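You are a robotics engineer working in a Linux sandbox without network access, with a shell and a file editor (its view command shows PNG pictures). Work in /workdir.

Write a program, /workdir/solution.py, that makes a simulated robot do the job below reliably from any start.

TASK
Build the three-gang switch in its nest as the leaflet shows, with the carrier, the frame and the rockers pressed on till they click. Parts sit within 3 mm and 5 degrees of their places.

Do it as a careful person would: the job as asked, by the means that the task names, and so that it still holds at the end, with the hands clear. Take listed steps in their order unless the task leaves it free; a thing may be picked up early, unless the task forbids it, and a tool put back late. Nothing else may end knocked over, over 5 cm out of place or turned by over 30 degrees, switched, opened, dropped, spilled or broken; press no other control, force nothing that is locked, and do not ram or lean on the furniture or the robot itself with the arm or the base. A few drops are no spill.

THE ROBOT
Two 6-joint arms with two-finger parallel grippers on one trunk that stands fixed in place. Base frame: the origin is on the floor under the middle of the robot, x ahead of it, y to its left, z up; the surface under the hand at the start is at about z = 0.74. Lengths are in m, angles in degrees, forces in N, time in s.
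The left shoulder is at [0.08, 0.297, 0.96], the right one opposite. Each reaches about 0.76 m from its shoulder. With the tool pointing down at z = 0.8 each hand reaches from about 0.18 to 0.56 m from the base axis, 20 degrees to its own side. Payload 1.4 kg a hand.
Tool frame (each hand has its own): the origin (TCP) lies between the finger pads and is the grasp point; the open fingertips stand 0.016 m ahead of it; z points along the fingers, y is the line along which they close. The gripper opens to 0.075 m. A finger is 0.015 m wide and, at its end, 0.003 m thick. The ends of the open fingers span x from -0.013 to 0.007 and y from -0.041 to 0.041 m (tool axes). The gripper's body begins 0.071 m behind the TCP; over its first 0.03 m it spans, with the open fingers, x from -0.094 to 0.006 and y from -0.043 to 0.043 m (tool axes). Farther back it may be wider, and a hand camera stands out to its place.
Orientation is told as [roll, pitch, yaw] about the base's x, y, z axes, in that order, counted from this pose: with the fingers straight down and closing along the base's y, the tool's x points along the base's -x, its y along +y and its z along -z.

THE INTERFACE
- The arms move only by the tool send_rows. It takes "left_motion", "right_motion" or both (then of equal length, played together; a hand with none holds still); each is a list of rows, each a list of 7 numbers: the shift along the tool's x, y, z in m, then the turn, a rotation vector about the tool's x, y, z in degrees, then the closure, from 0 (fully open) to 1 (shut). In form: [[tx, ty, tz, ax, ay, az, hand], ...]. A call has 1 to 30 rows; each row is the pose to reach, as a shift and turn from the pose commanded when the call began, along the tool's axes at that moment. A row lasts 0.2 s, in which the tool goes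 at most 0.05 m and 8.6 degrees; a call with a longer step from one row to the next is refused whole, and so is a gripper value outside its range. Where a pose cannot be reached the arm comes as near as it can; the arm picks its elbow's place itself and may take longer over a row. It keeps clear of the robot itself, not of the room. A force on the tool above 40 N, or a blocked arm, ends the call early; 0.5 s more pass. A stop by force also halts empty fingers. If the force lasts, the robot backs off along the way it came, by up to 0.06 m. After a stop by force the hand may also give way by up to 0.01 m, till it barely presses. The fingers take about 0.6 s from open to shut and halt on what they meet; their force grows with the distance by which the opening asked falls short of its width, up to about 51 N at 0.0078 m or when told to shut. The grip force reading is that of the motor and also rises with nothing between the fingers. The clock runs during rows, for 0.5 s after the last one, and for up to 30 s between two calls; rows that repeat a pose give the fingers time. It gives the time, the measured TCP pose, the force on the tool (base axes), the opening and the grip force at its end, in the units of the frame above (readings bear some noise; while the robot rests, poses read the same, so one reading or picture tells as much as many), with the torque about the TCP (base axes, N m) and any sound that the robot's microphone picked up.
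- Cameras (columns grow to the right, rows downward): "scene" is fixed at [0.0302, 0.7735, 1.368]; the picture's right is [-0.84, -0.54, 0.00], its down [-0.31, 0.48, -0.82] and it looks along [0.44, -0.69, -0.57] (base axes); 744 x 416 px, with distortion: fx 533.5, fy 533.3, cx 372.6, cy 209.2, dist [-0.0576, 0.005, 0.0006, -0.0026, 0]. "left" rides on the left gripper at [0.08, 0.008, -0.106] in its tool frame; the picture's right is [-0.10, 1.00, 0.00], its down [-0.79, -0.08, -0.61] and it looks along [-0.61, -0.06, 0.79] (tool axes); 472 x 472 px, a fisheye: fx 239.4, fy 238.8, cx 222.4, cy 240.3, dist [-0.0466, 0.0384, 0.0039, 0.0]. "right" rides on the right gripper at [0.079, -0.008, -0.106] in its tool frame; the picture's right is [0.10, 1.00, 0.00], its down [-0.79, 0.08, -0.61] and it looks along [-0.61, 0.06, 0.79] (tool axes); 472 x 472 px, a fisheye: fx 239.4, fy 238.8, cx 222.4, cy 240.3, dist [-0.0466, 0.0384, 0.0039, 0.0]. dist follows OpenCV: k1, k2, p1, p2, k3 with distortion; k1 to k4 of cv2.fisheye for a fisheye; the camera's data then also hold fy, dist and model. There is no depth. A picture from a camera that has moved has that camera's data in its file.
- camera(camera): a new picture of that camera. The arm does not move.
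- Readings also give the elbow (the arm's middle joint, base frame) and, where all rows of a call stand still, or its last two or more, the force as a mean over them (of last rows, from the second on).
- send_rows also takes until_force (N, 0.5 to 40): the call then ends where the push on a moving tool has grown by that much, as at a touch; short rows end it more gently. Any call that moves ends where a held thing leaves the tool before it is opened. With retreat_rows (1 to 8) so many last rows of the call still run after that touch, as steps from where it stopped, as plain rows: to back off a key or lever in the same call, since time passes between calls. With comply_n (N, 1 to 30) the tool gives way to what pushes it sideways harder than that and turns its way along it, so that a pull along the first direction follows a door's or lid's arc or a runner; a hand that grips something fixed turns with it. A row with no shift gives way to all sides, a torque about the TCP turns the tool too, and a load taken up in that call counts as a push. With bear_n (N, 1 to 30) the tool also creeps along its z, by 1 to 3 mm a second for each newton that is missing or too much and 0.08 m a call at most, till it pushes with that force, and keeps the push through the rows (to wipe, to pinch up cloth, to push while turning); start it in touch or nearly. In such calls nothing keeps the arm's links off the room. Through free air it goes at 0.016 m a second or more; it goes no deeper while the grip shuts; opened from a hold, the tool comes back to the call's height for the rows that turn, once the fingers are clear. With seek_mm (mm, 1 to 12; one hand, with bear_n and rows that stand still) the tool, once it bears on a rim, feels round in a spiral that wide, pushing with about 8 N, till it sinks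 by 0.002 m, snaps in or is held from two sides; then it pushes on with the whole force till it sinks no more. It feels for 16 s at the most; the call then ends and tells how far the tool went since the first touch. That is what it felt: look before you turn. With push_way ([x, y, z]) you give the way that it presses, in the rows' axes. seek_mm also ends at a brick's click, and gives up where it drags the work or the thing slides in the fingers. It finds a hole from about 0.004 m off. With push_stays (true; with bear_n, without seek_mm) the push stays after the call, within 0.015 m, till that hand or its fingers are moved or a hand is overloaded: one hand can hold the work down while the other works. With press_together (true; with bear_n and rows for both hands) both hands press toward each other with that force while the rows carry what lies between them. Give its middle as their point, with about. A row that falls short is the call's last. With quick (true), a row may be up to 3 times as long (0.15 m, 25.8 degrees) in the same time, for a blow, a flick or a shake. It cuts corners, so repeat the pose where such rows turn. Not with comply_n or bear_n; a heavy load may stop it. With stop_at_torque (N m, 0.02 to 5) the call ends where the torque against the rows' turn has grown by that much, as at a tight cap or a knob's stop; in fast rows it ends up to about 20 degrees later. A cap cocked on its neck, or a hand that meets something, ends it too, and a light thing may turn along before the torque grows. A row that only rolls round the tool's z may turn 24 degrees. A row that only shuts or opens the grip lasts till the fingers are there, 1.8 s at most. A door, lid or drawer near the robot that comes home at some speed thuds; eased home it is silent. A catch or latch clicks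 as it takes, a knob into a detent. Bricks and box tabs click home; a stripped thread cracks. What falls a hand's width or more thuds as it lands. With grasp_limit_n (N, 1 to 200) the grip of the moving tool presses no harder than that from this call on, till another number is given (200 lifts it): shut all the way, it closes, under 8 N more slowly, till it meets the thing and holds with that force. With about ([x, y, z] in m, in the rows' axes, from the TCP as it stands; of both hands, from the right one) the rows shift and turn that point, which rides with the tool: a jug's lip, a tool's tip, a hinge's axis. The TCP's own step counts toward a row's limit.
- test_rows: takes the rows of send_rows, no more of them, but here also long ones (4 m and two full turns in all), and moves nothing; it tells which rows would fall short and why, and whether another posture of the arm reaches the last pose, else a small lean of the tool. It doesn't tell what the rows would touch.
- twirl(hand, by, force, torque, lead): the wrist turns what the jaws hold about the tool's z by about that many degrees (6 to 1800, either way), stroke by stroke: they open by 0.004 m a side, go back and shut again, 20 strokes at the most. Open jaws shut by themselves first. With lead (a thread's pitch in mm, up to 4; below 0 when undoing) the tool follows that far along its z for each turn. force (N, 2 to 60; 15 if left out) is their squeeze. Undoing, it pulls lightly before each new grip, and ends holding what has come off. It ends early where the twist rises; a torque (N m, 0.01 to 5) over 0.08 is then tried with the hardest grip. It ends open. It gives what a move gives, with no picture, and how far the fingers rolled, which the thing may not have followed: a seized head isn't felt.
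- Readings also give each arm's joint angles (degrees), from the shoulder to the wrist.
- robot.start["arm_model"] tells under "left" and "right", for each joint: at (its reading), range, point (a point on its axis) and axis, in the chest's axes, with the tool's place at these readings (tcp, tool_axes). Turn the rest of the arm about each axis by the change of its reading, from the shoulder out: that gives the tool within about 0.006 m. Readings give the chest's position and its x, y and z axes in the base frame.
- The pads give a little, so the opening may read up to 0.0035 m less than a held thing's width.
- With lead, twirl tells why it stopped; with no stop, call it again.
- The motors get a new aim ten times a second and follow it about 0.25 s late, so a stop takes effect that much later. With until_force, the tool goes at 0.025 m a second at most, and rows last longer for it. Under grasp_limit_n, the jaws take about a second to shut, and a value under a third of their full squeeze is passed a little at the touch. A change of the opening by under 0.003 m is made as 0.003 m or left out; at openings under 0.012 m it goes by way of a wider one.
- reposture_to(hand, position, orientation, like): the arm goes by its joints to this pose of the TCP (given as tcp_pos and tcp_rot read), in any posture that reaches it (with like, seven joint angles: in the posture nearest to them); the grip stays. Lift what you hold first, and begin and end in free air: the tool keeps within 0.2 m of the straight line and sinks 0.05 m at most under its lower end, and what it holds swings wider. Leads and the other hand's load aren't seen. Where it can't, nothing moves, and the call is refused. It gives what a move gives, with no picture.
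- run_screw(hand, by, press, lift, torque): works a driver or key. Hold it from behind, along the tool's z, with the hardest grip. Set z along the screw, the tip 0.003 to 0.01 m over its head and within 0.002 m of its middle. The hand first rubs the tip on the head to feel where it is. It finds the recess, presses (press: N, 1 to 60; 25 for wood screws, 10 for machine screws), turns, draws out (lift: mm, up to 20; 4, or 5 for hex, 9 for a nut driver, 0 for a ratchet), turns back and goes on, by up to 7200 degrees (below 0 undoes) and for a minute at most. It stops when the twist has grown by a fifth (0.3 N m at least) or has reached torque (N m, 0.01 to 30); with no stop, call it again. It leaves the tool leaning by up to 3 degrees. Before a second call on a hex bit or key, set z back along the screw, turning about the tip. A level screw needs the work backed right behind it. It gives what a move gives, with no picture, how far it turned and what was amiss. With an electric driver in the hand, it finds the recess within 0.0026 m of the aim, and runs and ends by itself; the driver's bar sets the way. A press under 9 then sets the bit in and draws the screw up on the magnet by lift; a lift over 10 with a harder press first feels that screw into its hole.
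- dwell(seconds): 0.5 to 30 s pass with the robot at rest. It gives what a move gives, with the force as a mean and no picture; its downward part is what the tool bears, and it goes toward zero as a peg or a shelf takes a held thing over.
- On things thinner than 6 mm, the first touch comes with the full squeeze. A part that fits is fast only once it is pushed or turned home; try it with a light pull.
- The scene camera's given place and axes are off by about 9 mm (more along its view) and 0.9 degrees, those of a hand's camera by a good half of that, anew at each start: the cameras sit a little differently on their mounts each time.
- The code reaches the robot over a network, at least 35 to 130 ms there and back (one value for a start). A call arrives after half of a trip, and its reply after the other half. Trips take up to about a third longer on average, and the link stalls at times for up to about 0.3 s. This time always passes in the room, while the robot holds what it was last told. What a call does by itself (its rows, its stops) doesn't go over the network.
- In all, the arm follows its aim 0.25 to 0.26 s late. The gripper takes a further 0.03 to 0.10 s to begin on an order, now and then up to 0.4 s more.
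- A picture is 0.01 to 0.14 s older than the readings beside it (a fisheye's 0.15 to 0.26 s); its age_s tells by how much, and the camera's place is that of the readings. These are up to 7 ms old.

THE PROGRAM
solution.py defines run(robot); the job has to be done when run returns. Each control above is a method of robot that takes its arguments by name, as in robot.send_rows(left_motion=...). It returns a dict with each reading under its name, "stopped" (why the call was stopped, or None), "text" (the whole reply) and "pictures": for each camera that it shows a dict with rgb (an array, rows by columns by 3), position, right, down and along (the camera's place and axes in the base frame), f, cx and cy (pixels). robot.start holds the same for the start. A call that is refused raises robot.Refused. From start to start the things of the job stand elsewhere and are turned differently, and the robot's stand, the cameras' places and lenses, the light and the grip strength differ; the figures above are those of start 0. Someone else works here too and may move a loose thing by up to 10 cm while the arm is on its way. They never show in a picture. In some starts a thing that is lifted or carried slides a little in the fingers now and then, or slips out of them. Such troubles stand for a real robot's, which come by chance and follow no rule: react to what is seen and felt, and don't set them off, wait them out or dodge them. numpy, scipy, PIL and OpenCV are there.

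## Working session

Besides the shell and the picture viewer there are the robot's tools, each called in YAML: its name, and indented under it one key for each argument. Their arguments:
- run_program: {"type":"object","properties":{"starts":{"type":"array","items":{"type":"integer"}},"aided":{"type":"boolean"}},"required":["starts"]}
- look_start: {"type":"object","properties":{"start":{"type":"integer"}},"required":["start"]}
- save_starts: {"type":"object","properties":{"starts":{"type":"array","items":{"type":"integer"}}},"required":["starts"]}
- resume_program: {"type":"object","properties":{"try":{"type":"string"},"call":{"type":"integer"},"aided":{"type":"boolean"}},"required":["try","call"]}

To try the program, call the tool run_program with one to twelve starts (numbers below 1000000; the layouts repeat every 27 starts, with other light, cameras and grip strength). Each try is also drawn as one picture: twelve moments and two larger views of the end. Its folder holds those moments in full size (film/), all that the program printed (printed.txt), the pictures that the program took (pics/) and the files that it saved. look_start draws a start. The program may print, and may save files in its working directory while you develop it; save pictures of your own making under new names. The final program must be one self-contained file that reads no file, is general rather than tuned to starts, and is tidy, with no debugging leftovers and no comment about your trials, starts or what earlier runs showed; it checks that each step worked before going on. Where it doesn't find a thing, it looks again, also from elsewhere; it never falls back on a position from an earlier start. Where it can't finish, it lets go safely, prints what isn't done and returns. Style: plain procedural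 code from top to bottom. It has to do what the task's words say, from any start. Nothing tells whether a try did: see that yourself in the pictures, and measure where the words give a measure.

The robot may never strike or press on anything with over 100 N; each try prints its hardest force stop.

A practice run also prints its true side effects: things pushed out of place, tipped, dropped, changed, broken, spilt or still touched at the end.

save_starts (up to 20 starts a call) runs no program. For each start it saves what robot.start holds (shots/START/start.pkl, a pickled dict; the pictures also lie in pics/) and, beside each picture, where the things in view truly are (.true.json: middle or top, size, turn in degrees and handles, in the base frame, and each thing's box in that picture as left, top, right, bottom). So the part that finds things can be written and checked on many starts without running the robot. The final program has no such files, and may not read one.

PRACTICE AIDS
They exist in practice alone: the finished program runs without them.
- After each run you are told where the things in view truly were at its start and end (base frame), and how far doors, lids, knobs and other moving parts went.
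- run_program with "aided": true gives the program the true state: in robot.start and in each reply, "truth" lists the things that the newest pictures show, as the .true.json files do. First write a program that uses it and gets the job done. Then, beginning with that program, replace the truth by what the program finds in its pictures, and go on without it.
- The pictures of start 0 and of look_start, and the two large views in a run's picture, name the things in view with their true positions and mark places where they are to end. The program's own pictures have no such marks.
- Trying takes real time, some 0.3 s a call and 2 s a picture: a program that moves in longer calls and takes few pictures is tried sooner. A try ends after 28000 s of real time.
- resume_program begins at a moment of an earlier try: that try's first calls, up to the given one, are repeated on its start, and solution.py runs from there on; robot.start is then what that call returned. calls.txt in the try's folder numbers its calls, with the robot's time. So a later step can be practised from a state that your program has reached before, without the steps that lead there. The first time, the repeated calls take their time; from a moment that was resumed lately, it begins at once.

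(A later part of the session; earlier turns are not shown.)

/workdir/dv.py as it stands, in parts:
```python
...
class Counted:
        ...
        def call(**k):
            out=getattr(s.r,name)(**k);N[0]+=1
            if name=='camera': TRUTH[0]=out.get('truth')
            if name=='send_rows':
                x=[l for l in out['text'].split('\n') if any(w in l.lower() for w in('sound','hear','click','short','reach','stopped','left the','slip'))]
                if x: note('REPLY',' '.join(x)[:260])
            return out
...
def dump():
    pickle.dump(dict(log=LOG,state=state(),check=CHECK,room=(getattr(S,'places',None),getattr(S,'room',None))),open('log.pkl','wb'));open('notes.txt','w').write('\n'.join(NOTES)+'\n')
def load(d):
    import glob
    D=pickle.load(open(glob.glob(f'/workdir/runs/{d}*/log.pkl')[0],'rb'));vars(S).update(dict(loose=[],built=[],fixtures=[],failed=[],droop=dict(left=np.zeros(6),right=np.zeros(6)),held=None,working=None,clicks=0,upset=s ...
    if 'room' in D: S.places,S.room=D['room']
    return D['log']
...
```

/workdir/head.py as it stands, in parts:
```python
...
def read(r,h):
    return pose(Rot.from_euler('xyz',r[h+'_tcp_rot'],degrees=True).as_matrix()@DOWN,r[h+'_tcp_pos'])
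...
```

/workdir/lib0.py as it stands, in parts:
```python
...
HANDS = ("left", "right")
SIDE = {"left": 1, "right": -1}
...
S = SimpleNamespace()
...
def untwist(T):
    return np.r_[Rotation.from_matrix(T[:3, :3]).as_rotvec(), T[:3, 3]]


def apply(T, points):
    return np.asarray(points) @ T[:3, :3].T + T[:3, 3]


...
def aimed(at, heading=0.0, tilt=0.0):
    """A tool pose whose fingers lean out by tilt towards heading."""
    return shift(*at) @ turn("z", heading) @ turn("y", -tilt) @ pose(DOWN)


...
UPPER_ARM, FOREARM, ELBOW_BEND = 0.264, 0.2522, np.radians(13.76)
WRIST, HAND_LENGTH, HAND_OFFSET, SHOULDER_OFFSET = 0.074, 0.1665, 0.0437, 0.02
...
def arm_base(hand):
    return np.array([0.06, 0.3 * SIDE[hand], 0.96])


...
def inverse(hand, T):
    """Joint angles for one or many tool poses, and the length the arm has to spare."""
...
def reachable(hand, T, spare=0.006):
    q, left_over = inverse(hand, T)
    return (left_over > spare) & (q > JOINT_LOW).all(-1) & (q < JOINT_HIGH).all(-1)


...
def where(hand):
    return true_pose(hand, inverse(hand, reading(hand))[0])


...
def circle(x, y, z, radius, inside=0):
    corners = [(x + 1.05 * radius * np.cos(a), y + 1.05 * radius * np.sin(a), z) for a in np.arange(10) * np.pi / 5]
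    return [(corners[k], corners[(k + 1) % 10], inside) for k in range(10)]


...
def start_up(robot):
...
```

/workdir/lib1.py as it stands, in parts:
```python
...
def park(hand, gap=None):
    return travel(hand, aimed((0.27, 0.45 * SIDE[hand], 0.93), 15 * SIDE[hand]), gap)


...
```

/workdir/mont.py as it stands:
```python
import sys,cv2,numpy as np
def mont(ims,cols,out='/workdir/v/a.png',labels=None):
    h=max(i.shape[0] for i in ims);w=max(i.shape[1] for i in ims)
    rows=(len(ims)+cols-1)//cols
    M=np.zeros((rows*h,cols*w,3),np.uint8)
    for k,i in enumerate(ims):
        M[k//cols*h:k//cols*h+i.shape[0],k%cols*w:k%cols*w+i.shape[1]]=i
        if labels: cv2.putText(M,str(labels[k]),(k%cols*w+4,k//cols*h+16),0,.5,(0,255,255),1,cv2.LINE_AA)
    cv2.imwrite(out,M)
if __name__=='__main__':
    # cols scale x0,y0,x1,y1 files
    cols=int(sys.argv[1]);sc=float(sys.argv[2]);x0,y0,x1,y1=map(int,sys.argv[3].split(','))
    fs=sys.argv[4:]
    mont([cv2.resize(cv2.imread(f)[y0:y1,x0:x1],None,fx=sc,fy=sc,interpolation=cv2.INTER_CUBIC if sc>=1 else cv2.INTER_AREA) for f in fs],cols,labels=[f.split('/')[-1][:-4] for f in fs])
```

```bash
cd /workdir; for s in 83 85; do echo "=== $s"; grep -v "offer\|nest 0" runs/033_start$s/notes.txt | cut -c1-170 | tail -130; done; cat sh.py
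```

```text
=== 83
11/2 mount 0.86 [-1.0 1.2 0.5|0.7 0.2 -0.2]
51/20 mount 0.83 [2.1 0.9 -10.5|0.4 0.2 -0.1]
== ready call 82 t 132
84/36 close bar 0.83 [0.548, 0.155] up 1.0 [-0.001, 0.001, -0.0]
84/36 PLAN bar 0 3.2 l sk0 way 180 tilt 21 tip [-2.7, 0.0, 12.0] 
86/37 pre 0.89 [0.2 1.6 -0.1|0.2 -0.0 -0.1]
92/37 off [-0.4, 0.4, -0.4] jump [-0.1, 0.3, 0.2] w -1.0
93/38 shut 0.76 [0.4 0.0 -0.2|-0.0 -0.0 -0.1]
== held bar0 call 94 t 168
96/39 held 0.71 0.78 0.79 [0.2 0.0 -0.3|-0.0 0.2 -0.1] 
96/39 miss [1.6 2.6 18.9|0.8 -0.4 0.0]
99/40 miss [0.7 1.4 3.0|-0.2 -0.1 -0.0]
103/41 after [0.84, 0.84, 0.74, 0.66, 0.64, 0.58, 0.53] colour 0.52 dots 0.40 [-0.1 -0.3 -0.3|0.4 -0.2 -0.2]
103/41 RESULT bar 0 -0.3 0
== done bar0 call 103 t 190
106/42 close contact 0.74 [0.677, -0.14] up 1.0 [0.006, 0.004, 0.0]
106/42 PLAN contact 0 5.4 r sk0 way 0 tilt 42 tip [5.3, 0.0, 12.0] -> [0.3, 0.04] 135 up 1.0
108/43 pre 0.65 [-5.0 0.8 0.0|-0.1 0.1 -0.4]
116/43 REPLY stopped in row 1 (right hand): the held thing left the tool; the commanded pose is now the measured one
125/45 rests [0.81, 0.5, 0.51, 0.55]
125/45 close contact 0.77 [0.678, -0.136] up 1.0 [0.004, 0.001, -0.0]
125/45 PLAN contact 0 6.9 r sk0 way 0 tilt 39 tip [2.7, 0.0, 12.0] -> [0.3, 0.04] 135 up 1.0
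127/46 pre 0.64 [-5.5 -1.4 0.1|0.0 0.1 -0.3]
135/46 off [-0.1, 0.2, -1.2] jump [0.2, 0.5, 0.3] w -0.8
136/47 shut 0.48 [-3.1 -0.1 2.0|-0.0 -0.1 0.0]
== held contact0 call 137 t 289
140/48 held 0.59 0.12 0.59 [0.5 -0.1 3.2|0.0 13.5 -0.0] SLID
141/48 laid [-1.9 -3.4 1.4|-0.9 0.4 -0.0]
148/50 rests [0.89, 0.67, 0.57, 0.62]
148/50 close contact 0.85 [0.304, 0.041] up 1.0 [-0.001, 0.0, 0.0]
148/50 PLAN contact 0 2.4 l sk0 way 90 tilt 15 tip [0.0, 0.0, 12.0] 
152/51 pre -0.55 [0.6 8.7 -0.0|-0.0 0.0 -1.6]
156/53 rests [0.04, 0.0, 0.0, 0.0]
156/53 close contact 0.00 [0.303, 0.041] up 1.0 [0.0, 0.0, -0.0]
156/53 PLAN contact 0 NONE
185/67 SURVEY []
190/69 rests [0.88, 0.65, 0.55, 0.56]
190/69 close contact 0.84 [0.467, 0.193] up 1.0 [-0.003, -0.0, 0.0]
190/69 PLAN contact 0 2.3 l sk0 way -90 tilt 15 tip [0.0, 0.0, 12.0] 
192/70 pre 0.85 [-0.6 1.0 -0.1|-0.0 0.0 -2.1]
206/70 off [-1.7, -2.9, -0.6] jump [0.0, 0.1, -0.0] w -1.0
207/71 shut 0.74 [0.3 0.1 -0.3|-0.0 0.0 -0.0]
== held contact0 call 208 t 453
210/72 held 0.80 0.63 0.61 [0.8 0.1 -1.7|0.0 2.3 -0.0] 
210/72 miss [-3.2 2.0 25.6|0.3 0.5 -0.2]
213/73 miss [-5.3 1.0 11.0|-0.2 1.4 -0.2]
215/74 miss [0.5 2.9 3.9|0.3 0.5 -0.5]
219/75 after [0.73, 0.74, 0.72, 0.65, 0.55, 0.53, 0.48] colour 0.45 dots 0.02 [-0.2 0.0 -0.7|0.0 -0.2 -0.0]
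219/75 RESULT contact 0 -0.7 0
== done contact0 call 219 t 479
221/76 close contact 0.84 [0.378, 0.107] up 1.0 [-0.002, -0.001, 0.0]
221/76 PLAN contact 2 2.6 l sk0 way -90 tilt 21 tip [-0.0, -2.8, 12.0] 
223/77 pre 0.85 [0.8 0.2 -0.1|0.0 0.0 -1.0]
236/77 off [-3.2, -1.8, -0.6] jump [0.0, -0.0, 0.0] w -1.0
237/78 shut 0.73 [-0.3 0.2 0.3|-0.0 0.0 -0.0]
== held contact2 call 238 t 527
241/79 held 0.76 0.76 0.78 [-0.8 -0.1 1.9|0.0 -0.9 -0.0] 
241/79 miss [-0.4 5.0 18.1|0.5 0.1 -0.5]
244/80 miss [-0.7 1.2 3.2|0.0 -0.1 0.4]
248/81 after [0.76, 0.76, 0.7, 0.66, 0.59, 0.56, 0.54] colour 0.45 dots 0.02 [0.1 0.0 -0.3|-0.0 0.3 -0.1]
248/81 RESULT contact 2 -0.3 0
== done contact2 call 248 t 550
251/82 REPLY left hand out of reach, approached as far as the arm can: row 10 (row 10: the arm would meet the robot's body; short by 0.005 m and 6.0 degrees)
252/83 rests [0.91, 0.58, 0.53, 0.57]
252/83 close contact 0.87 [0.224, 0.033] up 1.0 [0.002, -0.001, 0.0]
252/83 PLAN contact 1 2.5 l sk0 way -90 tilt 15 tip [0.0, 0.0, 12.0] 
253/83 REPLY left hand out of reach, approached as far as the arm can: row 3 (row 3: the arm would meet the robot's body; short by 0.005 m and 6.0 degrees)
260/84 REPLY left hand out of reach, approached as far as the arm can: row 11 (row 11: the arm would meet the robot's body; short by 0.013 m and 0.0 degrees)
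261/85 rests [0.89, 0.57, 0.54, 0.56]
261/85 close contact 0.85 [0.226, 0.032] up 1.0 [0.0, 0.0, -0.0]
261/85 PLAN contact 1 2.6 l sk0 way 90 tilt 15 tip [0.0, 0.0, 12.0] 
262/85 REPLY left hand out of reach, approached as far as the arm can: row 11 (row 11: the arm would meet the robot's body; short by 0.019 m and 0.0 degrees)
269/86 REPLY left hand out of reach, approached as far as the arm can: row 11 (row 11: the arm would meet the robot's body; short by 0.013 m and 0.0 degrees)
270/87 rests [0.88, 0.56, 0.53, 0.56]
270/87 close contact 0.84 [0.226, 0.032] up 1.0 [0.001, 0.001, 0.0]
270/87 PLAN contact 1 3.0 r sk0 way -90 tilt 24 tip [-0.0, -2.8, 12.0] 
276/87 REPLY right hand out of reach, approached as far as the arm can: row 20 (row 20: the arm would meet the robot's body; short by 0.013 m and 0.0 degrees)
283/88 REPLY right hand out of reach, approached as far as the arm can: row 10 (row 10: the arm would meet the robot's body; short by 0.007 m and 8.0 degrees)
284/89 rests [0.9, 0.68, 0.58, 0.66]
284/89 close contact 0.86 [0.227, 0.033] up 1.0 [-0.0, 0.004, -0.0]
284/89 PLAN contact 1 3.9 l sk0 way -90 tilt 33 tip [-0.0, -5.7, 13.5] 
290/89 REPLY left hand out of reach, approached as far as the arm can: row 23 (row 23: the arm would meet the robot's body; short by 0.033 m and 0.0 degrees)
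297/90 REPLY left hand out of reach, approached as far as the arm can: row 11 (row 11: the arm would meet the robot's body; short by 0.009 m and 0.0 degrees)
298/91 rests [0.89, 0.57, 0.53, 0.55]
298/91 close contact 0.85 [0.226, 0.037] up 1.0 [0.0, -0.005, 0.0]
298/91 PLAN contact 1 3.9 l sk0 way 90 tilt 33 tip [0.0, 5.7, 13.5] 
305/92 pre 0.72 [2.1 2.6 0.1|0.0 -0.0 -0.4]
307/92 REPLY left hand out of reach, approached as far as the arm can: row 3 (row 3: the arm would meet the robot's body; short by 0.003 m and 0.0 degrees)
315/93 REPLY left hand out of reach, approached as far as the arm can: row 11 (row 11: the arm would meet the robot's body; short by 0.013 m and 2.0 degrees)
316/94 rests [0.89, 0.57, 0.54, 0.57]
316/94 close contact 0.85 [0.223, 0.033] up 1.0 [0.002, -0.001, -0.0]
316/94 PLAN contact 1 4.0 l sk0 way -90 tilt 15 tip [0.0, 0.0, 12.0] 
317/94 REPLY left hand out of reach, approached as far as the arm can: row 3 (row 3: the arm would meet the robot's body; short by 0.005 m and 6.0 degrees)
324/95 REPLY left hand out of reach, approached as far as the arm can: row 11 (row 11: the arm would meet the robot's body; short by 0.013 m and 1.0 degrees)
325/96 rests [0.89, 0.55, 0.53, 0.55]
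325/96 close contact 0.85 [0.226, 0.032] up 1.0 [0.0, 0.001, -0.0]
325/96 PLAN contact 1 4.1 l sk0 way 90 tilt 15 tip [0.0, 0.0, 12.0] 
326/96 REPLY left hand out of reach, approached as far as the arm can: row 11 (row 11: the arm would meet the robot's body; short by 0.021 m and 0.0 degrees)
333/97 REPLY left hand out of reach, approached as far as the arm can: row 11 (row 11: the arm would meet the robot's body; short by 0.012 m and 1.0 degrees)
334/98 rests [0.89, 0.58, 0.54, 0.56]
334/98 close contact 0.85 [0.226, 0.032] up 1.0 [0.001, 0.0, 0.0]
334/98 PLAN contact 1 4.5 r sk0 way -90 tilt 24 tip [-0.0, -2.8, 12.0] 
340/98 REPLY right hand out of reach, approached as far as the arm can: row 20 (row 20: the arm would meet the robot's body; short by 0.013 m and 0.0 degrees)
347/99 REPLY right hand out of reach, approached as far as the arm can: row 10 (row 10: the arm would meet the robot's body; short by 0.008 m and 8.0 degrees)
348/100 rests [0.89, 0.69, 0.59, 0.65]
348/100 close contact 0.85 [0.227, 0.032] up 1.0 [-0.001, 0.004, 0.0]
348/100 PLAN contact 1 5.4 l sk0 way -90 tilt 33 tip [-0.0, -5.7, 13.5] 
354/100 REPLY left hand out of reach, approached as far as the arm can: row 23 (row 23: the arm would meet the robot's body; short by 0.032 m and 0.0 degrees)
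361/101 REPLY left hand out of reach, approached as far as the arm can: row 11 (row 11: the arm would meet the robot's body; short by 0.011 m and 0.0 degrees)
362/102 rests [0.91, 0.56, 0.55, 0.57]
362/102 close contact 0.87 [0.226, 0.037] up 1.0 [0.001, -0.004, 0.0]
362/102 PLAN contact 1 5.4 l sk0 way 90 tilt 33 tip [0.0, 5.7, 13.5] 
369/103 pre 0.74 [1.1 2.5 0.1|0.0 -0.1 -1.7]
371/103 REPLY left hand out of reach, approached as far as the arm can: row 4 (row 4: the arm would meet the robot's body; short by 0.005 m and 1.0 degrees)
=== 85
11/2 mount 0.84 [0.5 -5.5 1.2|0.3 0.3 0.4]
51/20 mount 0.87 [1.8 -5.2 9.6|0.4 -0.4 0.2]
== ready call 82 t 132
84/36 close bar 0.85 [0.455, 0.245] up 1.0 [-0.002, 0.002, -0.0]
84/36 PLAN bar 0 3.8 l sk0 way 180 tilt 27 tip [-2.7, 0.0, 12.0] 
87/37 pre 0.87 [0.9 0.2 -0.5|0.5 -0.4 0.5]
93/37 off [-1.5, 0.0, -0.7] jump [0.8, 0.3, 0.2] w -1.2
94/38 shut 0.75 [0.9 -0.0 0.2|0.1 0.1 -0.2]
== held bar0 call 95 t 169
98/39 held 0.75 0.66 0.67 [-0.1 0.0 0.5|0.1 0.0 -0.0] 
98/39 miss [1.2 0.9 23.5|0.6 -0.3 0.3]
101/40 miss [1.5 0.1 6.4|-0.1 0.3 0.1]
103/41 miss [2.9 0.6 2.5|0.2 -1.0 0.3]
107/42 after [0.79, 0.79, 0.65, 0.59, 0.55, 0.56, 0.52] colour 0.50 dots 0.50 [-0.1 -0.2 0.4|0.2 -0.2 -0.1]
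107/42 RESULT bar 0 0.4 0
== done bar0 call 107 t 197
109/43 close contact 0.82 [0.689, 0.174] up 1.0 [0.001, -0.001, 0.0]
109/43 PLAN contact 0 5.4 l sk0 way 180 tilt 39 tip [-2.7, 0.0, 12.0] -> [0.34, 0.12] -150 up 1.0
111/44 pre -0.33 [-30.5 -7.3 0.1|0.0 -0.1 11.7]
115/46 rests [0.23, 0.19, 0.3, 0.22]
115/46 close contact 0.30 [0.69, 0.173] up -0.3 [0.005, 0.03, -0.0]
115/46 PLAN contact 0 NONE
144/60 SURVEY []
147/61 close contact 0.86 [0.411, 0.126] up 1.0 [-0.0, -0.001, 0.0]
147/61 PLAN contact 0 2.4 l sk0 way -90 tilt 15 tip [0.0, 0.0, 12.0] 
149/62 pre 0.84 [0.5 0.1 -0.0|0.0 0.1 0.3]
153/62 off [0.7, 0.1, 0.2] jump [0.0, 0.1, 0.0] w -1.2
154/63 shut 0.73 [0.0 0.3 0.1|0.0 -0.0 -0.0]
== held contact0 call 155 t 294
158/64 held 0.84 0.64 0.66 [-0.8 -0.3 1.9|0.0 -0.9 -0.0] 
158/64 miss [2.2 0.0 19.5|0.6 0.4 0.0]
161/65 miss [0.2 2.3 1.6|0.3 -0.6 -0.2]
165/66 after [0.59, 0.6, 0.56, 0.58, 0.49, 0.46, 0.45] colour 0.56 dots 0.11 [-0.1 0.0 -0.5|-0.0 0.0 0.2]
165/66 RESULT contact 0 -0.5 0
== done contact0 call 165 t 316
167/67 close contact 0.85 [0.461, 0.19] up 1.0 [-0.002, 0.0, -0.0]
167/67 PLAN contact 2 2.8 l sk0 way -90 tilt 21 tip [-0.0, -2.8, 12.0] 
170/68 pre 0.80 [-0.6 2.3 -0.0|0.0 0.0 0.1]
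174/68 off [-0.7, -0.5, -0.4] jump [1.1, -0.3, 0.3] w -1.2
175/69 shut 0.73 [-0.7 0.2 0.6|-0.0 0.0 -0.0]
== held contact2 call 176 t 340
179/70 held 0.74 0.65 0.72 [-0.0 -0.1 0.3|0.0 0.1 -0.0] 
179/70 miss [2.0 0.9 18.9|0.1 -0.2 0.2]
182/71 miss [-4.7 -0.9 10.8|-0.3 0.5 -0.1]
184/72 miss [0.5 2.4 2.2|0.3 0.7 -0.0]
188/73 after [0.59, 0.62, 0.63, 0.64, 0.48, 0.53, 0.5] colour 0.52 dots -0.15 [-0.1 -0.1 4.3|0.1 0.0 -0.1]
188/73 RESULT contact 2 4.3 0
from dv import *
from lib4 import *
from mont import mont
def draw(im,l,m,T,box,sc,col):
    T=inv(l['pose'])@T;eye=inv(T)[:3,3]
    pts=outline(m,eye)[0][~hidden(m.points,eye,m.boxes)]
    for u,v in project(l,apply(T,pts)): cv2.circle(im,(int(((u-box[0]+.5)*sc-.5)*8),int(((v-box[2]+.5)*sc-.5)*8)),5,col,-1,cv2.LINE_AA,3)
def zoom(l,box,sc,over=True):
    x0,x1,y0,y1=box
    im=cv2.resize(bgr(l)[y0:y1,x0:x1],None,fx=sc,fy=sc,interpolation=cv2.INTER_CUBIC if sc>1 else cv2.INTER_AREA);im=(255*(im/255.)**.75).astype(np.uint8)
    if over and 'nest' in l: S.built=l['built'];draw(im,l,nest_model(),l['nest'],box,sc,(255,255,0))
    if over and 'part' in l: draw(im,l,MODELS[l['part'][0]],l['part'][1],box,sc,(255,0,255))
    return im
if __name__=='__main__':
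    # run idx [box] [cols] [overlay] [width]
    a=sys.argv[1:]+[None]*4;L=load(a[0]);idx=eval(a[1]);box=eval(a[2]) if a[2] and a[2]!='-' else (120,330,120,320);cols=int(a[3] or 4)
    mont([zoom(L[k],box,int(a[5] or 1600)/cols/(box[1]-box[0]),a[4]!='0') for k in idx],cols,labels=[f"{k} {L[k]['tag']}" for k in idx])
```

```bash
cd /workdir
cat mont.py; python sh.py 033_start83 "[43,44,46,47,48,81]" "(120,330,110,320)" 3 1 1500; cp v/a.png v/b.png; python sh.py 033_start84 "[50,51,52]" "(110,340,90,320)" 3 1 1500
```

```text
import sys,cv2,numpy as np
def mont(ims,cols,out='/workdir/v/a.png',labels=None):
    h=max(i.shape[0] for i in ims);w=max(i.shape[1] for i in ims)
    rows=(len(ims)+cols-1)//cols
    M=np.zeros((rows*h,cols*w,3),np.uint8)
    for k,i in enumerate(ims):
        M[k//cols*h:k//cols*h+i.shape[0],k%cols*w:k%cols*w+i.shape[1]]=i
        if labels: cv2.putText(M,str(labels[k]),(k%cols*w+4,k//cols*h+16),0,.5,(0,255,255),1,cv2.LINE_AA)
    cv2.imwrite(out,M)
if __name__=='__main__':
    # cols scale x0,y0,x1,y1 files
    cols=int(sys.argv[1]);sc=float(sys.argv[2]);x0,y0,x1,y1=map(int,sys.argv[3].split(','))
    fs=sys.argv[4:]
    mont([cv2.resize(cv2.imread(f)[y0:y1,x0:x1],None,fx=sc,fy=sc,interpolation=cv2.INTER_CUBIC if sc>=1 else cv2.INTER_AREA) for f in fs],cols,labels=[f.split('/')[-1][:-4] for f in fs])
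```

View /workdir/v/b.png

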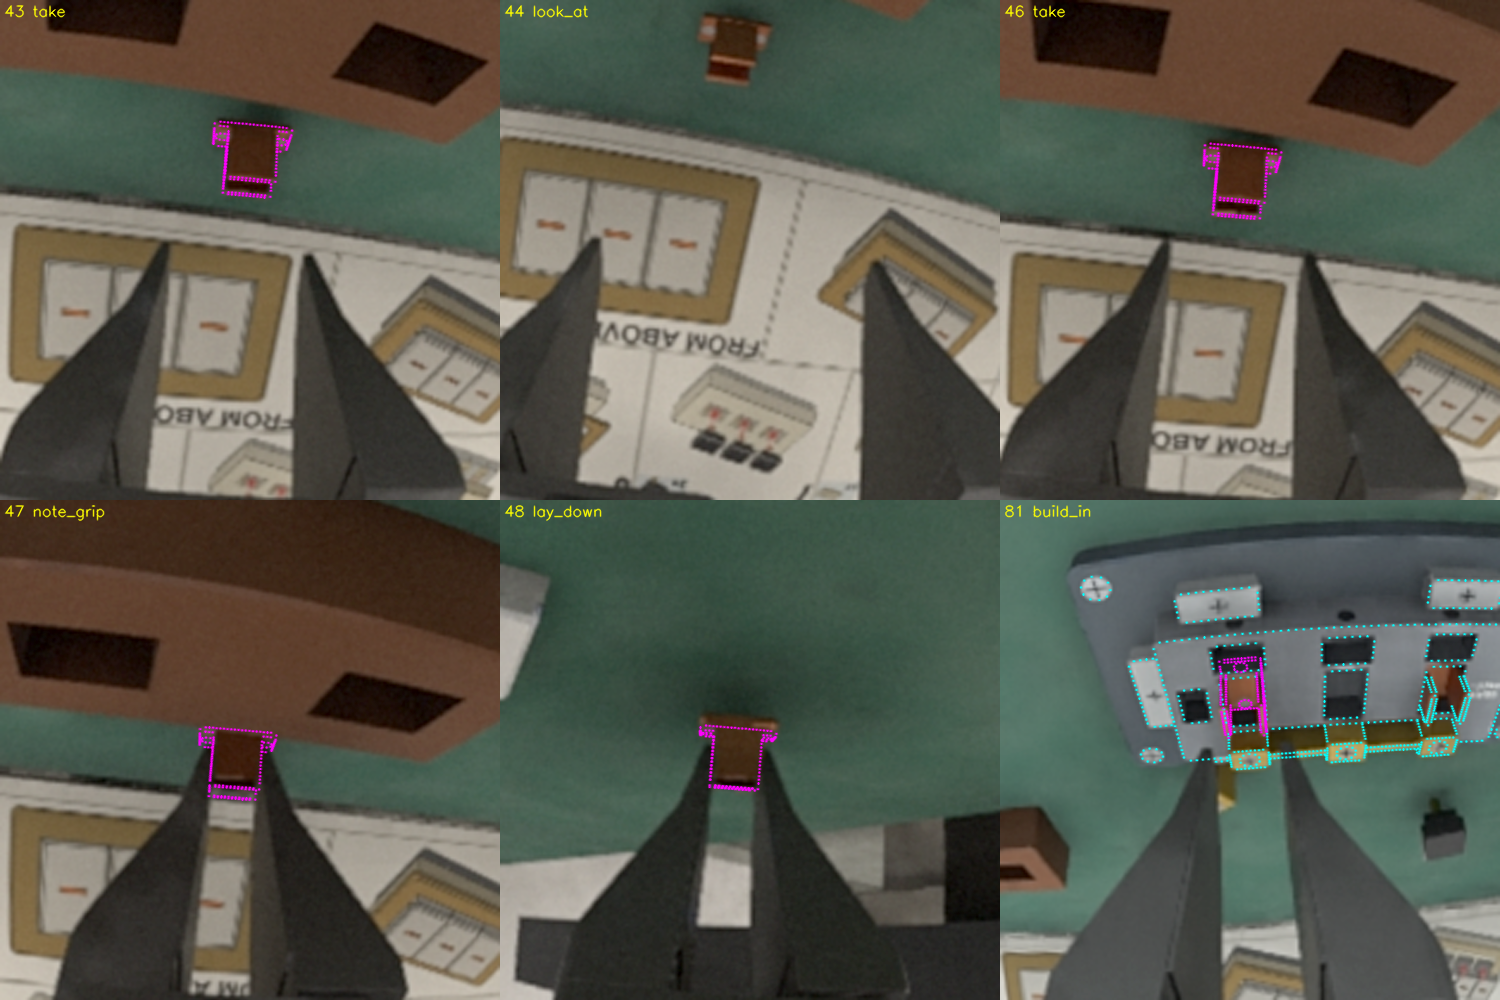

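View /workdir/v/a.png

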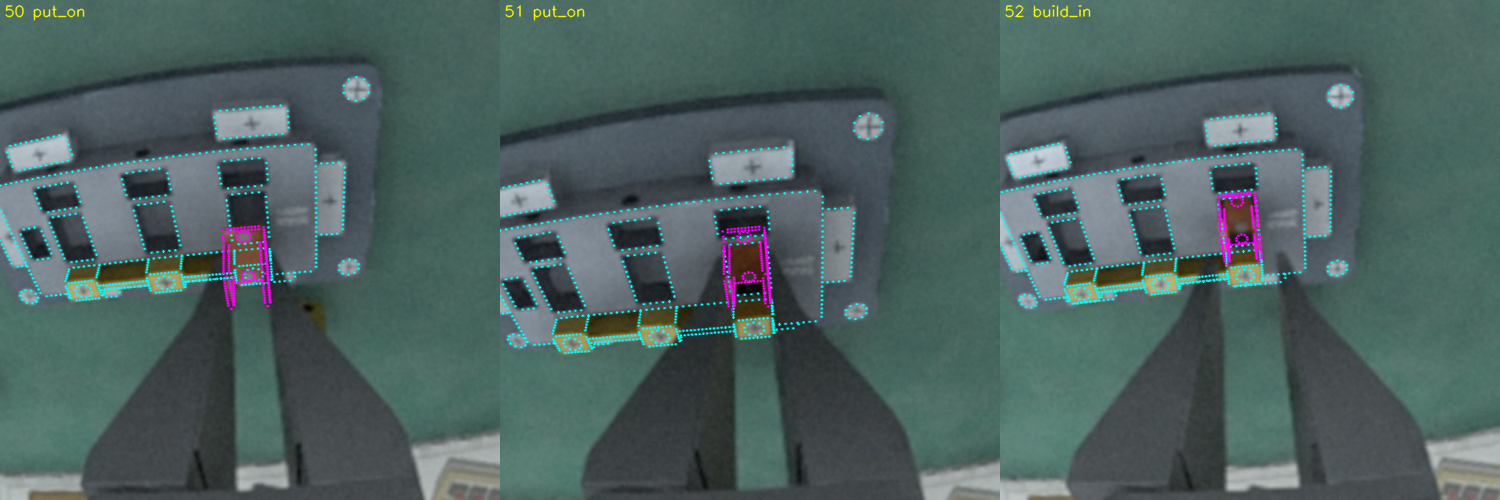

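```bash
cd /workdir; sed -n 106,120p runs/033_start83/calls.txt | cut -c1-260; ls runs/033_start83; grep -c . runs/033_start83/printed.txt
```

```text
106 198.7 s camera
107 207.8 s send_rows
108 207.8 s camera
109 212.0 s send_rows
110 216.2 s send_rows
111 220.8 s send_rows
112 221.7 s send_rows
113 225.9 s send_rows
114 226.8 s send_rows
115 231.0 s send_rows
116 232.7 s send_rows
117 234.6 s send_rows
118 236.6 s send_rows
119 240.5 s send_rows
120 244.5 s send_rows
calls.txt
film
film.png
log.pkl
notes.txt
pics
printed.txt
solution.py
1
```

```bash
cd /workdir; cat > solution.py <<'E'
import sys;sys.path.insert(0,'/workdir')
import pickle
from lib1 import *
def run(robot):
    start_up(robot)
    for h in HANDS: park(h)
    rng=np.random.default_rng(0);out=[]
    while len(out)<900:
        h='left' if len(out)<750 else 'right'
        T=aimed((rng.uniform(.15,.40),SIDE[h]*rng.uniform(-.2,.25),rng.uniform(.76,.9)),rng.uniform(-180,180),rng.uniform(-35,50))
        if not reachable(h,T,0.004): continue
        v=untwist(inv(S.command[h])@T)
        try: r=robot.test_rows(**{h+'_motion':[[*map(float,v[3:]),*map(float,np.degrees(v[:3])),0.6]]})['text']
        except robot.Refused as e: r='REFUSED '+str(e)
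        out.append((h,T,r))
    pickle.dump(out,open('body.pkl','wb'))
E
```

```text
(no output)
```

run_program:
  starts: [83]
  aided: true

```text
start 83: the program ran to its end; ended at 56 s after 902 calls; force stops 0; side effects: none; picture: runs/034_start83/film.png
truly, at the start (base frame, m): common bar middle [0.553, 0.157, 0.749], turned 162.0 degrees; neon lamp block middle [0.632, 0.235, 0.749], turned -19.0 degrees; screw terminal middle [0.539, -0.143, 0.749], turned -109.0 degrees; seesaw contact middle [0.691, -0.13, 0.749], turned 8.0 degrees; plunger toggle middle [0.616, 0.081, 0.753], turned 13.0 degrees; screw terminal middle [0.635, -0.045, 0.749], turned -168.0 degrees; seesaw contact middle [0.471, 0.194, 0.749], turned -98.0 degrees; plunger toggle middle [0.345, -0.078, 0.753], turned 72.0 degrees; screw terminal middle [0.581, -0.017, 0.749], turned -54.0 degrees; seesaw contact middle [0.384, 0.107, 0.749], turned 65.0 degrees; plunger toggle middle [0.633, 0.148, 0.753], turned 171.0 degrees; toggle carrier middle [0.552, 0.412, 0.749], turned -38.0 degrees; gold frame middle [0.367, -0.237, 0.744], turned -68.0 degrees; white rocker middle [0.634, -0.317, 0.746], turned 27.0 degrees; white rocker middle [0.384, 0.055, 0.746], turned -161.0 degrees; white rocker middle [0.436, -0.121, 0.746], turned -179.0 degrees
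truly, at the end (base frame, m): common bar middle [0.553, 0.157, 0.749], turned 162.0 degrees; neon lamp block middle [0.632, 0.235, 0.749], turned -19.0 degrees; screw terminal middle [0.539, -0.143, 0.749], turned -109.0 degrees; seesaw contact middle [0.691, -0.13, 0.749], turned 8.0 degrees; plunger toggle middle [0.616, 0.081, 0.753], turned 13.0 degrees; screw terminal middle [0.635, -0.045, 0.749], turned -168.0 degrees; seesaw contact middle [0.471, 0.194, 0.749], turned -98.0 degrees; plunger toggle middle [0.345, -0.078, 0.753], turned 72.0 degrees; screw terminal middle [0.581, -0.017, 0.749], turned -54.0 degrees; seesaw contact middle [0.384, 0.107, 0.749], turned 65.0 degrees; plunger toggle middle [0.633, 0.148, 0.753], turned 171.0 degrees; toggle carrier middle [0.552, 0.412, 0.749], turned -38.0 degrees; gold frame middle [0.367, -0.237, 0.744], turned -68.0 degrees; white rocker middle [0.634, -0.317, 0.746], turned 27.0 degrees; white rocker middle [0.384, 0.055, 0.746], turned -161.0 degrees; white rocker middle [0.436, -0.121, 0.746], turned -179.0 degrees
```

```bash
cd /workdir; cat > t23.py <<'E'
import pickle,re,collections
from lib1 import *
D=pickle.load(open('runs/034_start83/body.pkl','rb'))
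c=collections.Counter(re.sub(r'[-\d.]+','#',r)[:230] for h,T,r in D)
for k,v in c.most_common(8): print(v,k)
E
python t23.py
```

```text
618 every row is in reach
109 left hand would fall short: row # (row #: the arm would meet the robot's body; short by # m and # degrees; no clear posture reaches the last pose from here)
77 left hand would fall short: row # (row #: the arm would meet the robot's body; short by # m and # degrees; no clear posture reaches the last pose from here; it does with the tool turned by [#, #, #] degrees about the base axes)
28 right hand would fall short: row # (row #: the arm would meet the robot's body; short by # m and # degrees; no clear posture reaches the last pose from here)
19 left hand would fall short: row # (row #: joint # at its end (# is at the shoulder); short by # m and # degrees; another posture of the arm reaches the last pose)
16 left hand would fall short: row # (row #: the arm would meet the robot's body; short by # m and # degrees; another posture of the arm reaches the last pose)
15 right hand would fall short: row # (row #: the arm would meet the robot's body; short by # m and # degrees; no clear posture reaches the last pose from here; it does with the tool turned by [#, #, #] degrees about the base axes)
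7 left hand would fall short: row # (row #: joint # at its end (# is at the shoulder); short by # m and # degrees; no clear posture reaches the last pose from here)
```

```bash
cd /workdir; cat > t23.py <<'E'
import pickle,re,collections
from lib1 import *
from scipy.optimize import minimize
D=[d for d in pickle.load(open('runs/034_start83/body.pkl','rb')) if 'in reach' in d[2] or ('body' in d[2] and 'no clear' in d[2])]
bad=np.array(['body' in r for h,T,r in D]);print(len(D),bad.sum())
def pts(h,T):
    q=inverse(h,T)[0];s=SIDE[h];out=np.array([np.cos(q[0]),-s*np.sin(q[0]),0]);up=np.array([0,0,1.])
    elbow=arm_base(h)+out*(SHOULDER_OFFSET+UPPER_ARM*np.sin(q[1]))+up*UPPER_ARM*np.cos(q[1])
    sl=q[1]+q[2]-ELBOW_BEND;w1=elbow+FOREARM*(out*np.sin(sl)+up*np.cos(sl))
    w2=T[:3,3]-HAND_OFFSET*T[:3,0]-HAND_LENGTH*T[:3,2]
    P=np.array([elbow,w1,w2,apply(T,[.09,0,-.115]),apply(T,[-.08,0,-.08]),T[:3,3],apply(T,[-.0437,0,-.11])]);P[:,1]*=s
    return P,np.degrees(q)
P,Q=map(np.array,zip(*[pts(h,T) for h,T,r in D]))
names='elbow w1 w2 cam back tcp mid'.split()
for k,n in enumerate(names):
    for lab,f in(('x',P[:,k,0]),('r',np.hypot(P[:,k,0],P[:,k,1]))):
        th=np.sort(f);e=[((f<t)!=bad).sum() for t in th];print(n,lab,min(e),round(th[np.argmin(e)],3),'max bad',f[bad].max().round(3),end=' | ')
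    print()
import matplotlib;matplotlib.use('Agg');import matplotlib.pyplot as plt
f,a=plt.subplots(2,3,figsize=(15,9))
for ax,k in zip(a.ravel(),(0,1,2,3,4,5)):
    ax.scatter(P[~bad,k,0],P[~bad,k,1],s=7,c='g');ax.scatter(P[bad,k,0],P[bad,k,1],s=7,c='r');ax.set_title(names[k]);ax.grid()
plt.tight_layout();plt.savefig('v/a.png',dpi=80)
E
python t23.py
```

```text
847 229
elbow x 183 0.103 max bad 0.195 | elbow r 198 0.168 max bad 0.469 | 
w1 x 118 0.208 max bad 0.325 | w1 r 144 0.238 max bad 0.452 | 
w2 x 109 0.22 max bad 0.302 | w2 r 138 0.24 max bad 0.429 | 
cam x 173 0.125 max bad 0.342 | cam r 193 0.2 max bad 0.392 | 
back x 126 0.238 max bad 0.336 | back r 143 0.238 max bad 0.419 | 
tcp x 96 0.21 max bad 0.318 | tcp r 124 0.236 max bad 0.394 | 
mid x 98 0.225 max bad 0.289 | mid r 130 0.249 max bad 0.4 | Traceback (most recent call last):
  File "/workdir/t23.py", line 19, in <module>
    import matplotlib;matplotlib.use('Agg');import matplotlib.pyplot as plt
    ^^^^^^^^^^^^^^^^^
ModuleNotFoundError: No module named 'matplotlib'
```

```bash
cd /workdir; sed -i '/^import matplotlib/,$d' t23.py; cat >> t23.py <<'E'
ims=[]
for k,ax in((1,(0,1)),(2,(0,1)),(3,(0,1)),(4,(0,1)),(5,(0,1)),(6,(0,1))):
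    im=np.full((500,400,3),255,np.uint8)
    for g in np.arange(-.3,.5,.1):
        cv2.line(im,(int(g*800),0),(int(g*800),500),(200,)*3);cv2.line(im,(0,int(300-g*800)),(400,int(300-g*800)),(200,)*3 if abs(g)>.01 else (0,0,0))
    for p,b in zip(P[:,k],bad): cv2.circle(im,(int(p[0]*800),int(300-p[1]*800)),2,(0,0,255) if b else (0,160,0),-1)
    cv2.putText(im,names[k],(5,20),0,.6,(0,0,0));ims.append(im)
from mont import mont;mont(ims,3)
E
python t23.py >/dev/null
```

```text
(no output)
```

View /workdir/v/a.png

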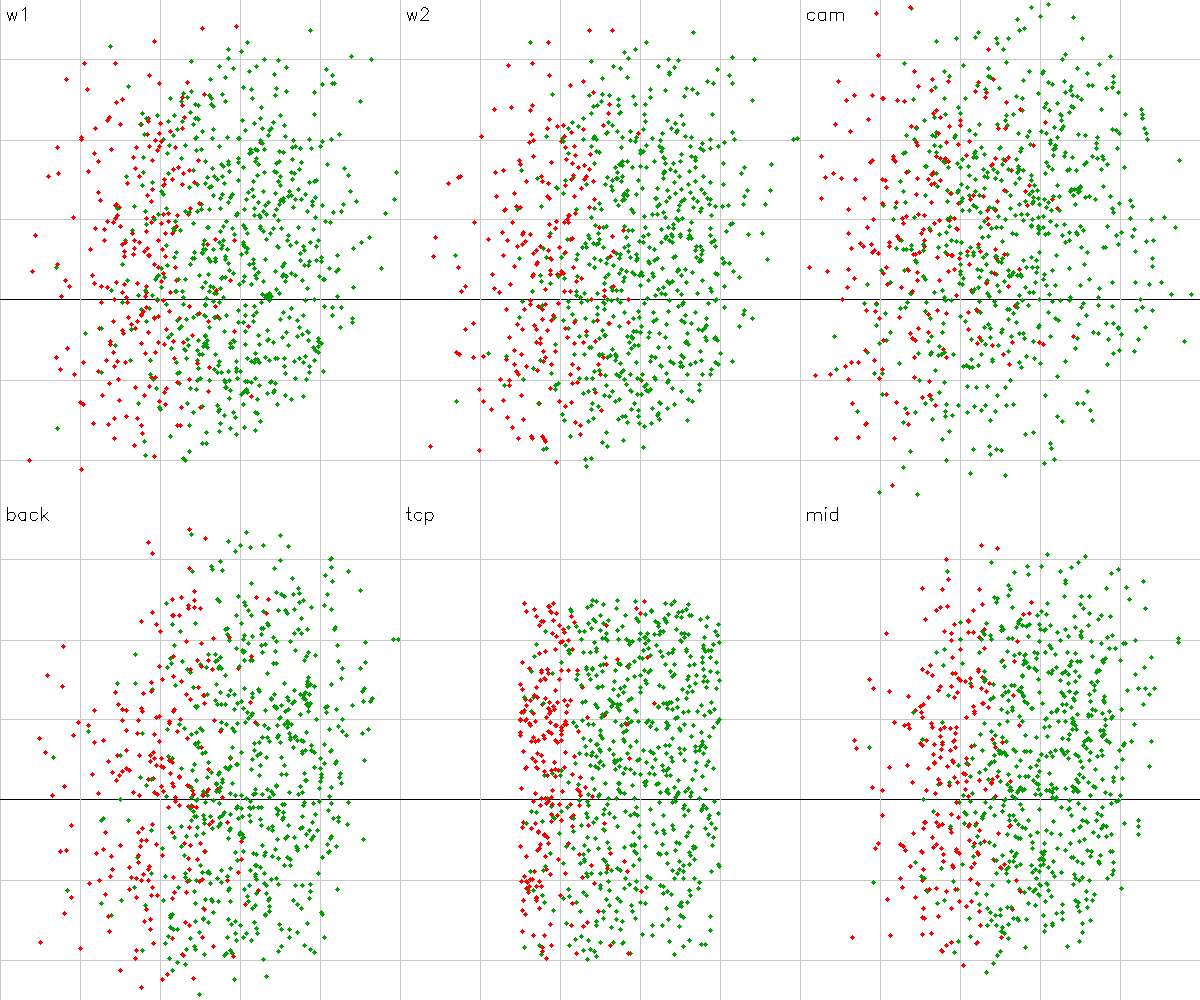

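```bash
cd /workdir; cat > t24.py <<'E'
exec(open('t23.py').read().split("names=")[0])
grid=np.array(list(itertools.product(np.arange(-.14,.141,.02),np.arange(-.12,.121,.02),np.arange(-.26,.021,.02))))
Ts=np.array([T for h,T,r in D]);sg=np.array([SIDE[h] for h,T,r in D])
W=np.einsum('nij,nkj->nki',Ts[:,:3,:3],grid[None]*np.stack([np.ones_like(sg),sg,np.ones_like(sg)],1)[:,None])+Ts[:,None,:3,3];W[...,1]*=sg[:,None]
W=np.concatenate([W,P[:,:3]],1);lab=[tuple(g.round(2)) for g in grid]+['elbow','w1','w2']
left=np.ones(len(D),bool)
for it in range(7):
    best=(0,)
    for hy,z0,z1 in itertools.product((0,.05,.1,.15,.2,.3,.5),(0,.85,.95,1.05),(.75,.85,.95,1.05,2)):
      if z1<z0: continue
      for x0 in(0,.08):
        d=np.sqrt(np.maximum(W[...,0]-x0,0)**2+np.maximum(np.abs(W[...,1])-hy,0)**2+np.maximum(np.maximum(z0-W[...,2],W[...,2]-z1),0)**2)[left]
        t=np.sort(d[~bad[left]],0)[1]
        n=((d<t)&bad[left][:,None]).sum(0);k=n.argmax()
        if n[k]>best[0]: best=(n[k],lab[k],hy,z0,z1,x0,t[k].round(3),d[:,k]<t[k])
    print(best[:-1]);left[np.nonzero(left)[0][best[-1]]]=False;print(' left bad',bad[left].sum())
E
time python t24.py
```

```text
847 229
(np.int64(131), (np.float64(-0.04), np.float64(0.0), np.float64(-0.14)), 0.3, 0, 0.85, 0.08, np.float64(0.157))
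 left bad 98
(np.int64(37), (np.float64(0.0), np.float64(-0.12), np.float64(-0.0)), 0.3, 0, 0.85, 0.08, np.float64(0.028))
 left bad 61
(np.int64(21), (np.float64(-0.02), np.float64(0.04), np.float64(-0.0)), 0.3, 0, 0.75, 0, np.float64(0.199))
 left bad 40
(np.int64(15), (np.float64(0.08), np.float64(0.02), np.float64(-0.12)), 0.2, 0, 0.75, 0.08, np.float64(0.143))
 left bad 25
(np.int64(7), (np.float64(-0.02), np.float64(-0.06), np.float64(0.02)), 0.05, 0, 0.75, 0.08, np.float64(0.109))
 left bad 18
(np.int64(5), (np.float64(0.06), np.float64(0.0), np.float64(0.02)), 0.05, 0, 0.85, 0, np.float64(0.137))
 left bad 13
(np.int64(3), (np.float64(-0.1), np.float64(-0.1), np.float64(0.02)), 0.2, 0, 0.75, 0.08, np.float64(0.062))
 left bad 10
real	0m56.107s
user	0m52.461s
sys	0m3.811s
```

```bash
cd /workdir; cat > t24.py <<'E'
exec(open('t23.py').read().split("names=")[0])
Ts=np.array([T for h,T,r in D]);sg=np.array([SIDE[h] for h,T,r in D])
def sd(W,b):  # box |y|<hy, x<x0, z<z1
    d=np.stack([W[...,0]-b[0],np.abs(W[...,1])-b[1],W[...,2]-b[2]],-1);return norm(np.maximum(d,0),axis=-1)+np.minimum(d.max(-1),0)
K=4
def f(v):
    p=v[:K*4].reshape(K,4);pp=np.vstack([p,p*[1,-1,1,1]])
    W=np.einsum('nij,kj->nki',Ts[:,:3,:3],pp[:,:3])+Ts[:,None,:3,3]
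    return np.minimum(sd(W,v[-6:-3]),sd(W,v[-3:]))-pp[:,3]
def loss(v,s): 
    m=f(v).min(1);return np.logaddexp(0,np.where(bad,m,-m)/s).sum()+20*((v-v0)**2).sum()
rng=np.random.default_rng(1);res=[]
for t in range(8):
    v0=np.r_[0,.03,0,.04, .08,0,-.11,.04, -.04,.03,-.09,.06, -.04,0,-.17,.06, .15,.35,.88, .12,.08,1.4]+rng.normal(0,.02,K*4+6)
    v=v0
    for s in(.01,.004): v=minimize(loss,v,args=(s,),method='L-BFGS-B',options=dict(maxiter=80)).x
    m=f(v).min(1);res.append((((m<0)!=bad).sum(),v));print(res[-1][0],m[bad].max().round(3),m[~bad].min().round(3))
v=min(res,key=lambda r:r[0])[1];print(v[:K*4].reshape(K,4).round(3),v[-6:].round(3))
E
time python t24.py
```

```text
847 229
17 0.011 -0.011
30 0.024 -0.017
17 0.011 -0.011
58 0.034 -0.039
18 0.007 -0.011
16 0.011 -0.012
16 0.011 -0.013
19 0.015 -0.007
[[-0.005  0.033 -0.022  0.039]
 [ 0.076  0.007 -0.137  0.034]
 [-0.076  0.056 -0.068  0.025]
 [-0.072  0.025 -0.11   0.02 ]] [0.151 0.362 0.86  0.014 0.031 1.411]
real	1m7.002s
user	2m1.940s
sys	0m0.028s
```

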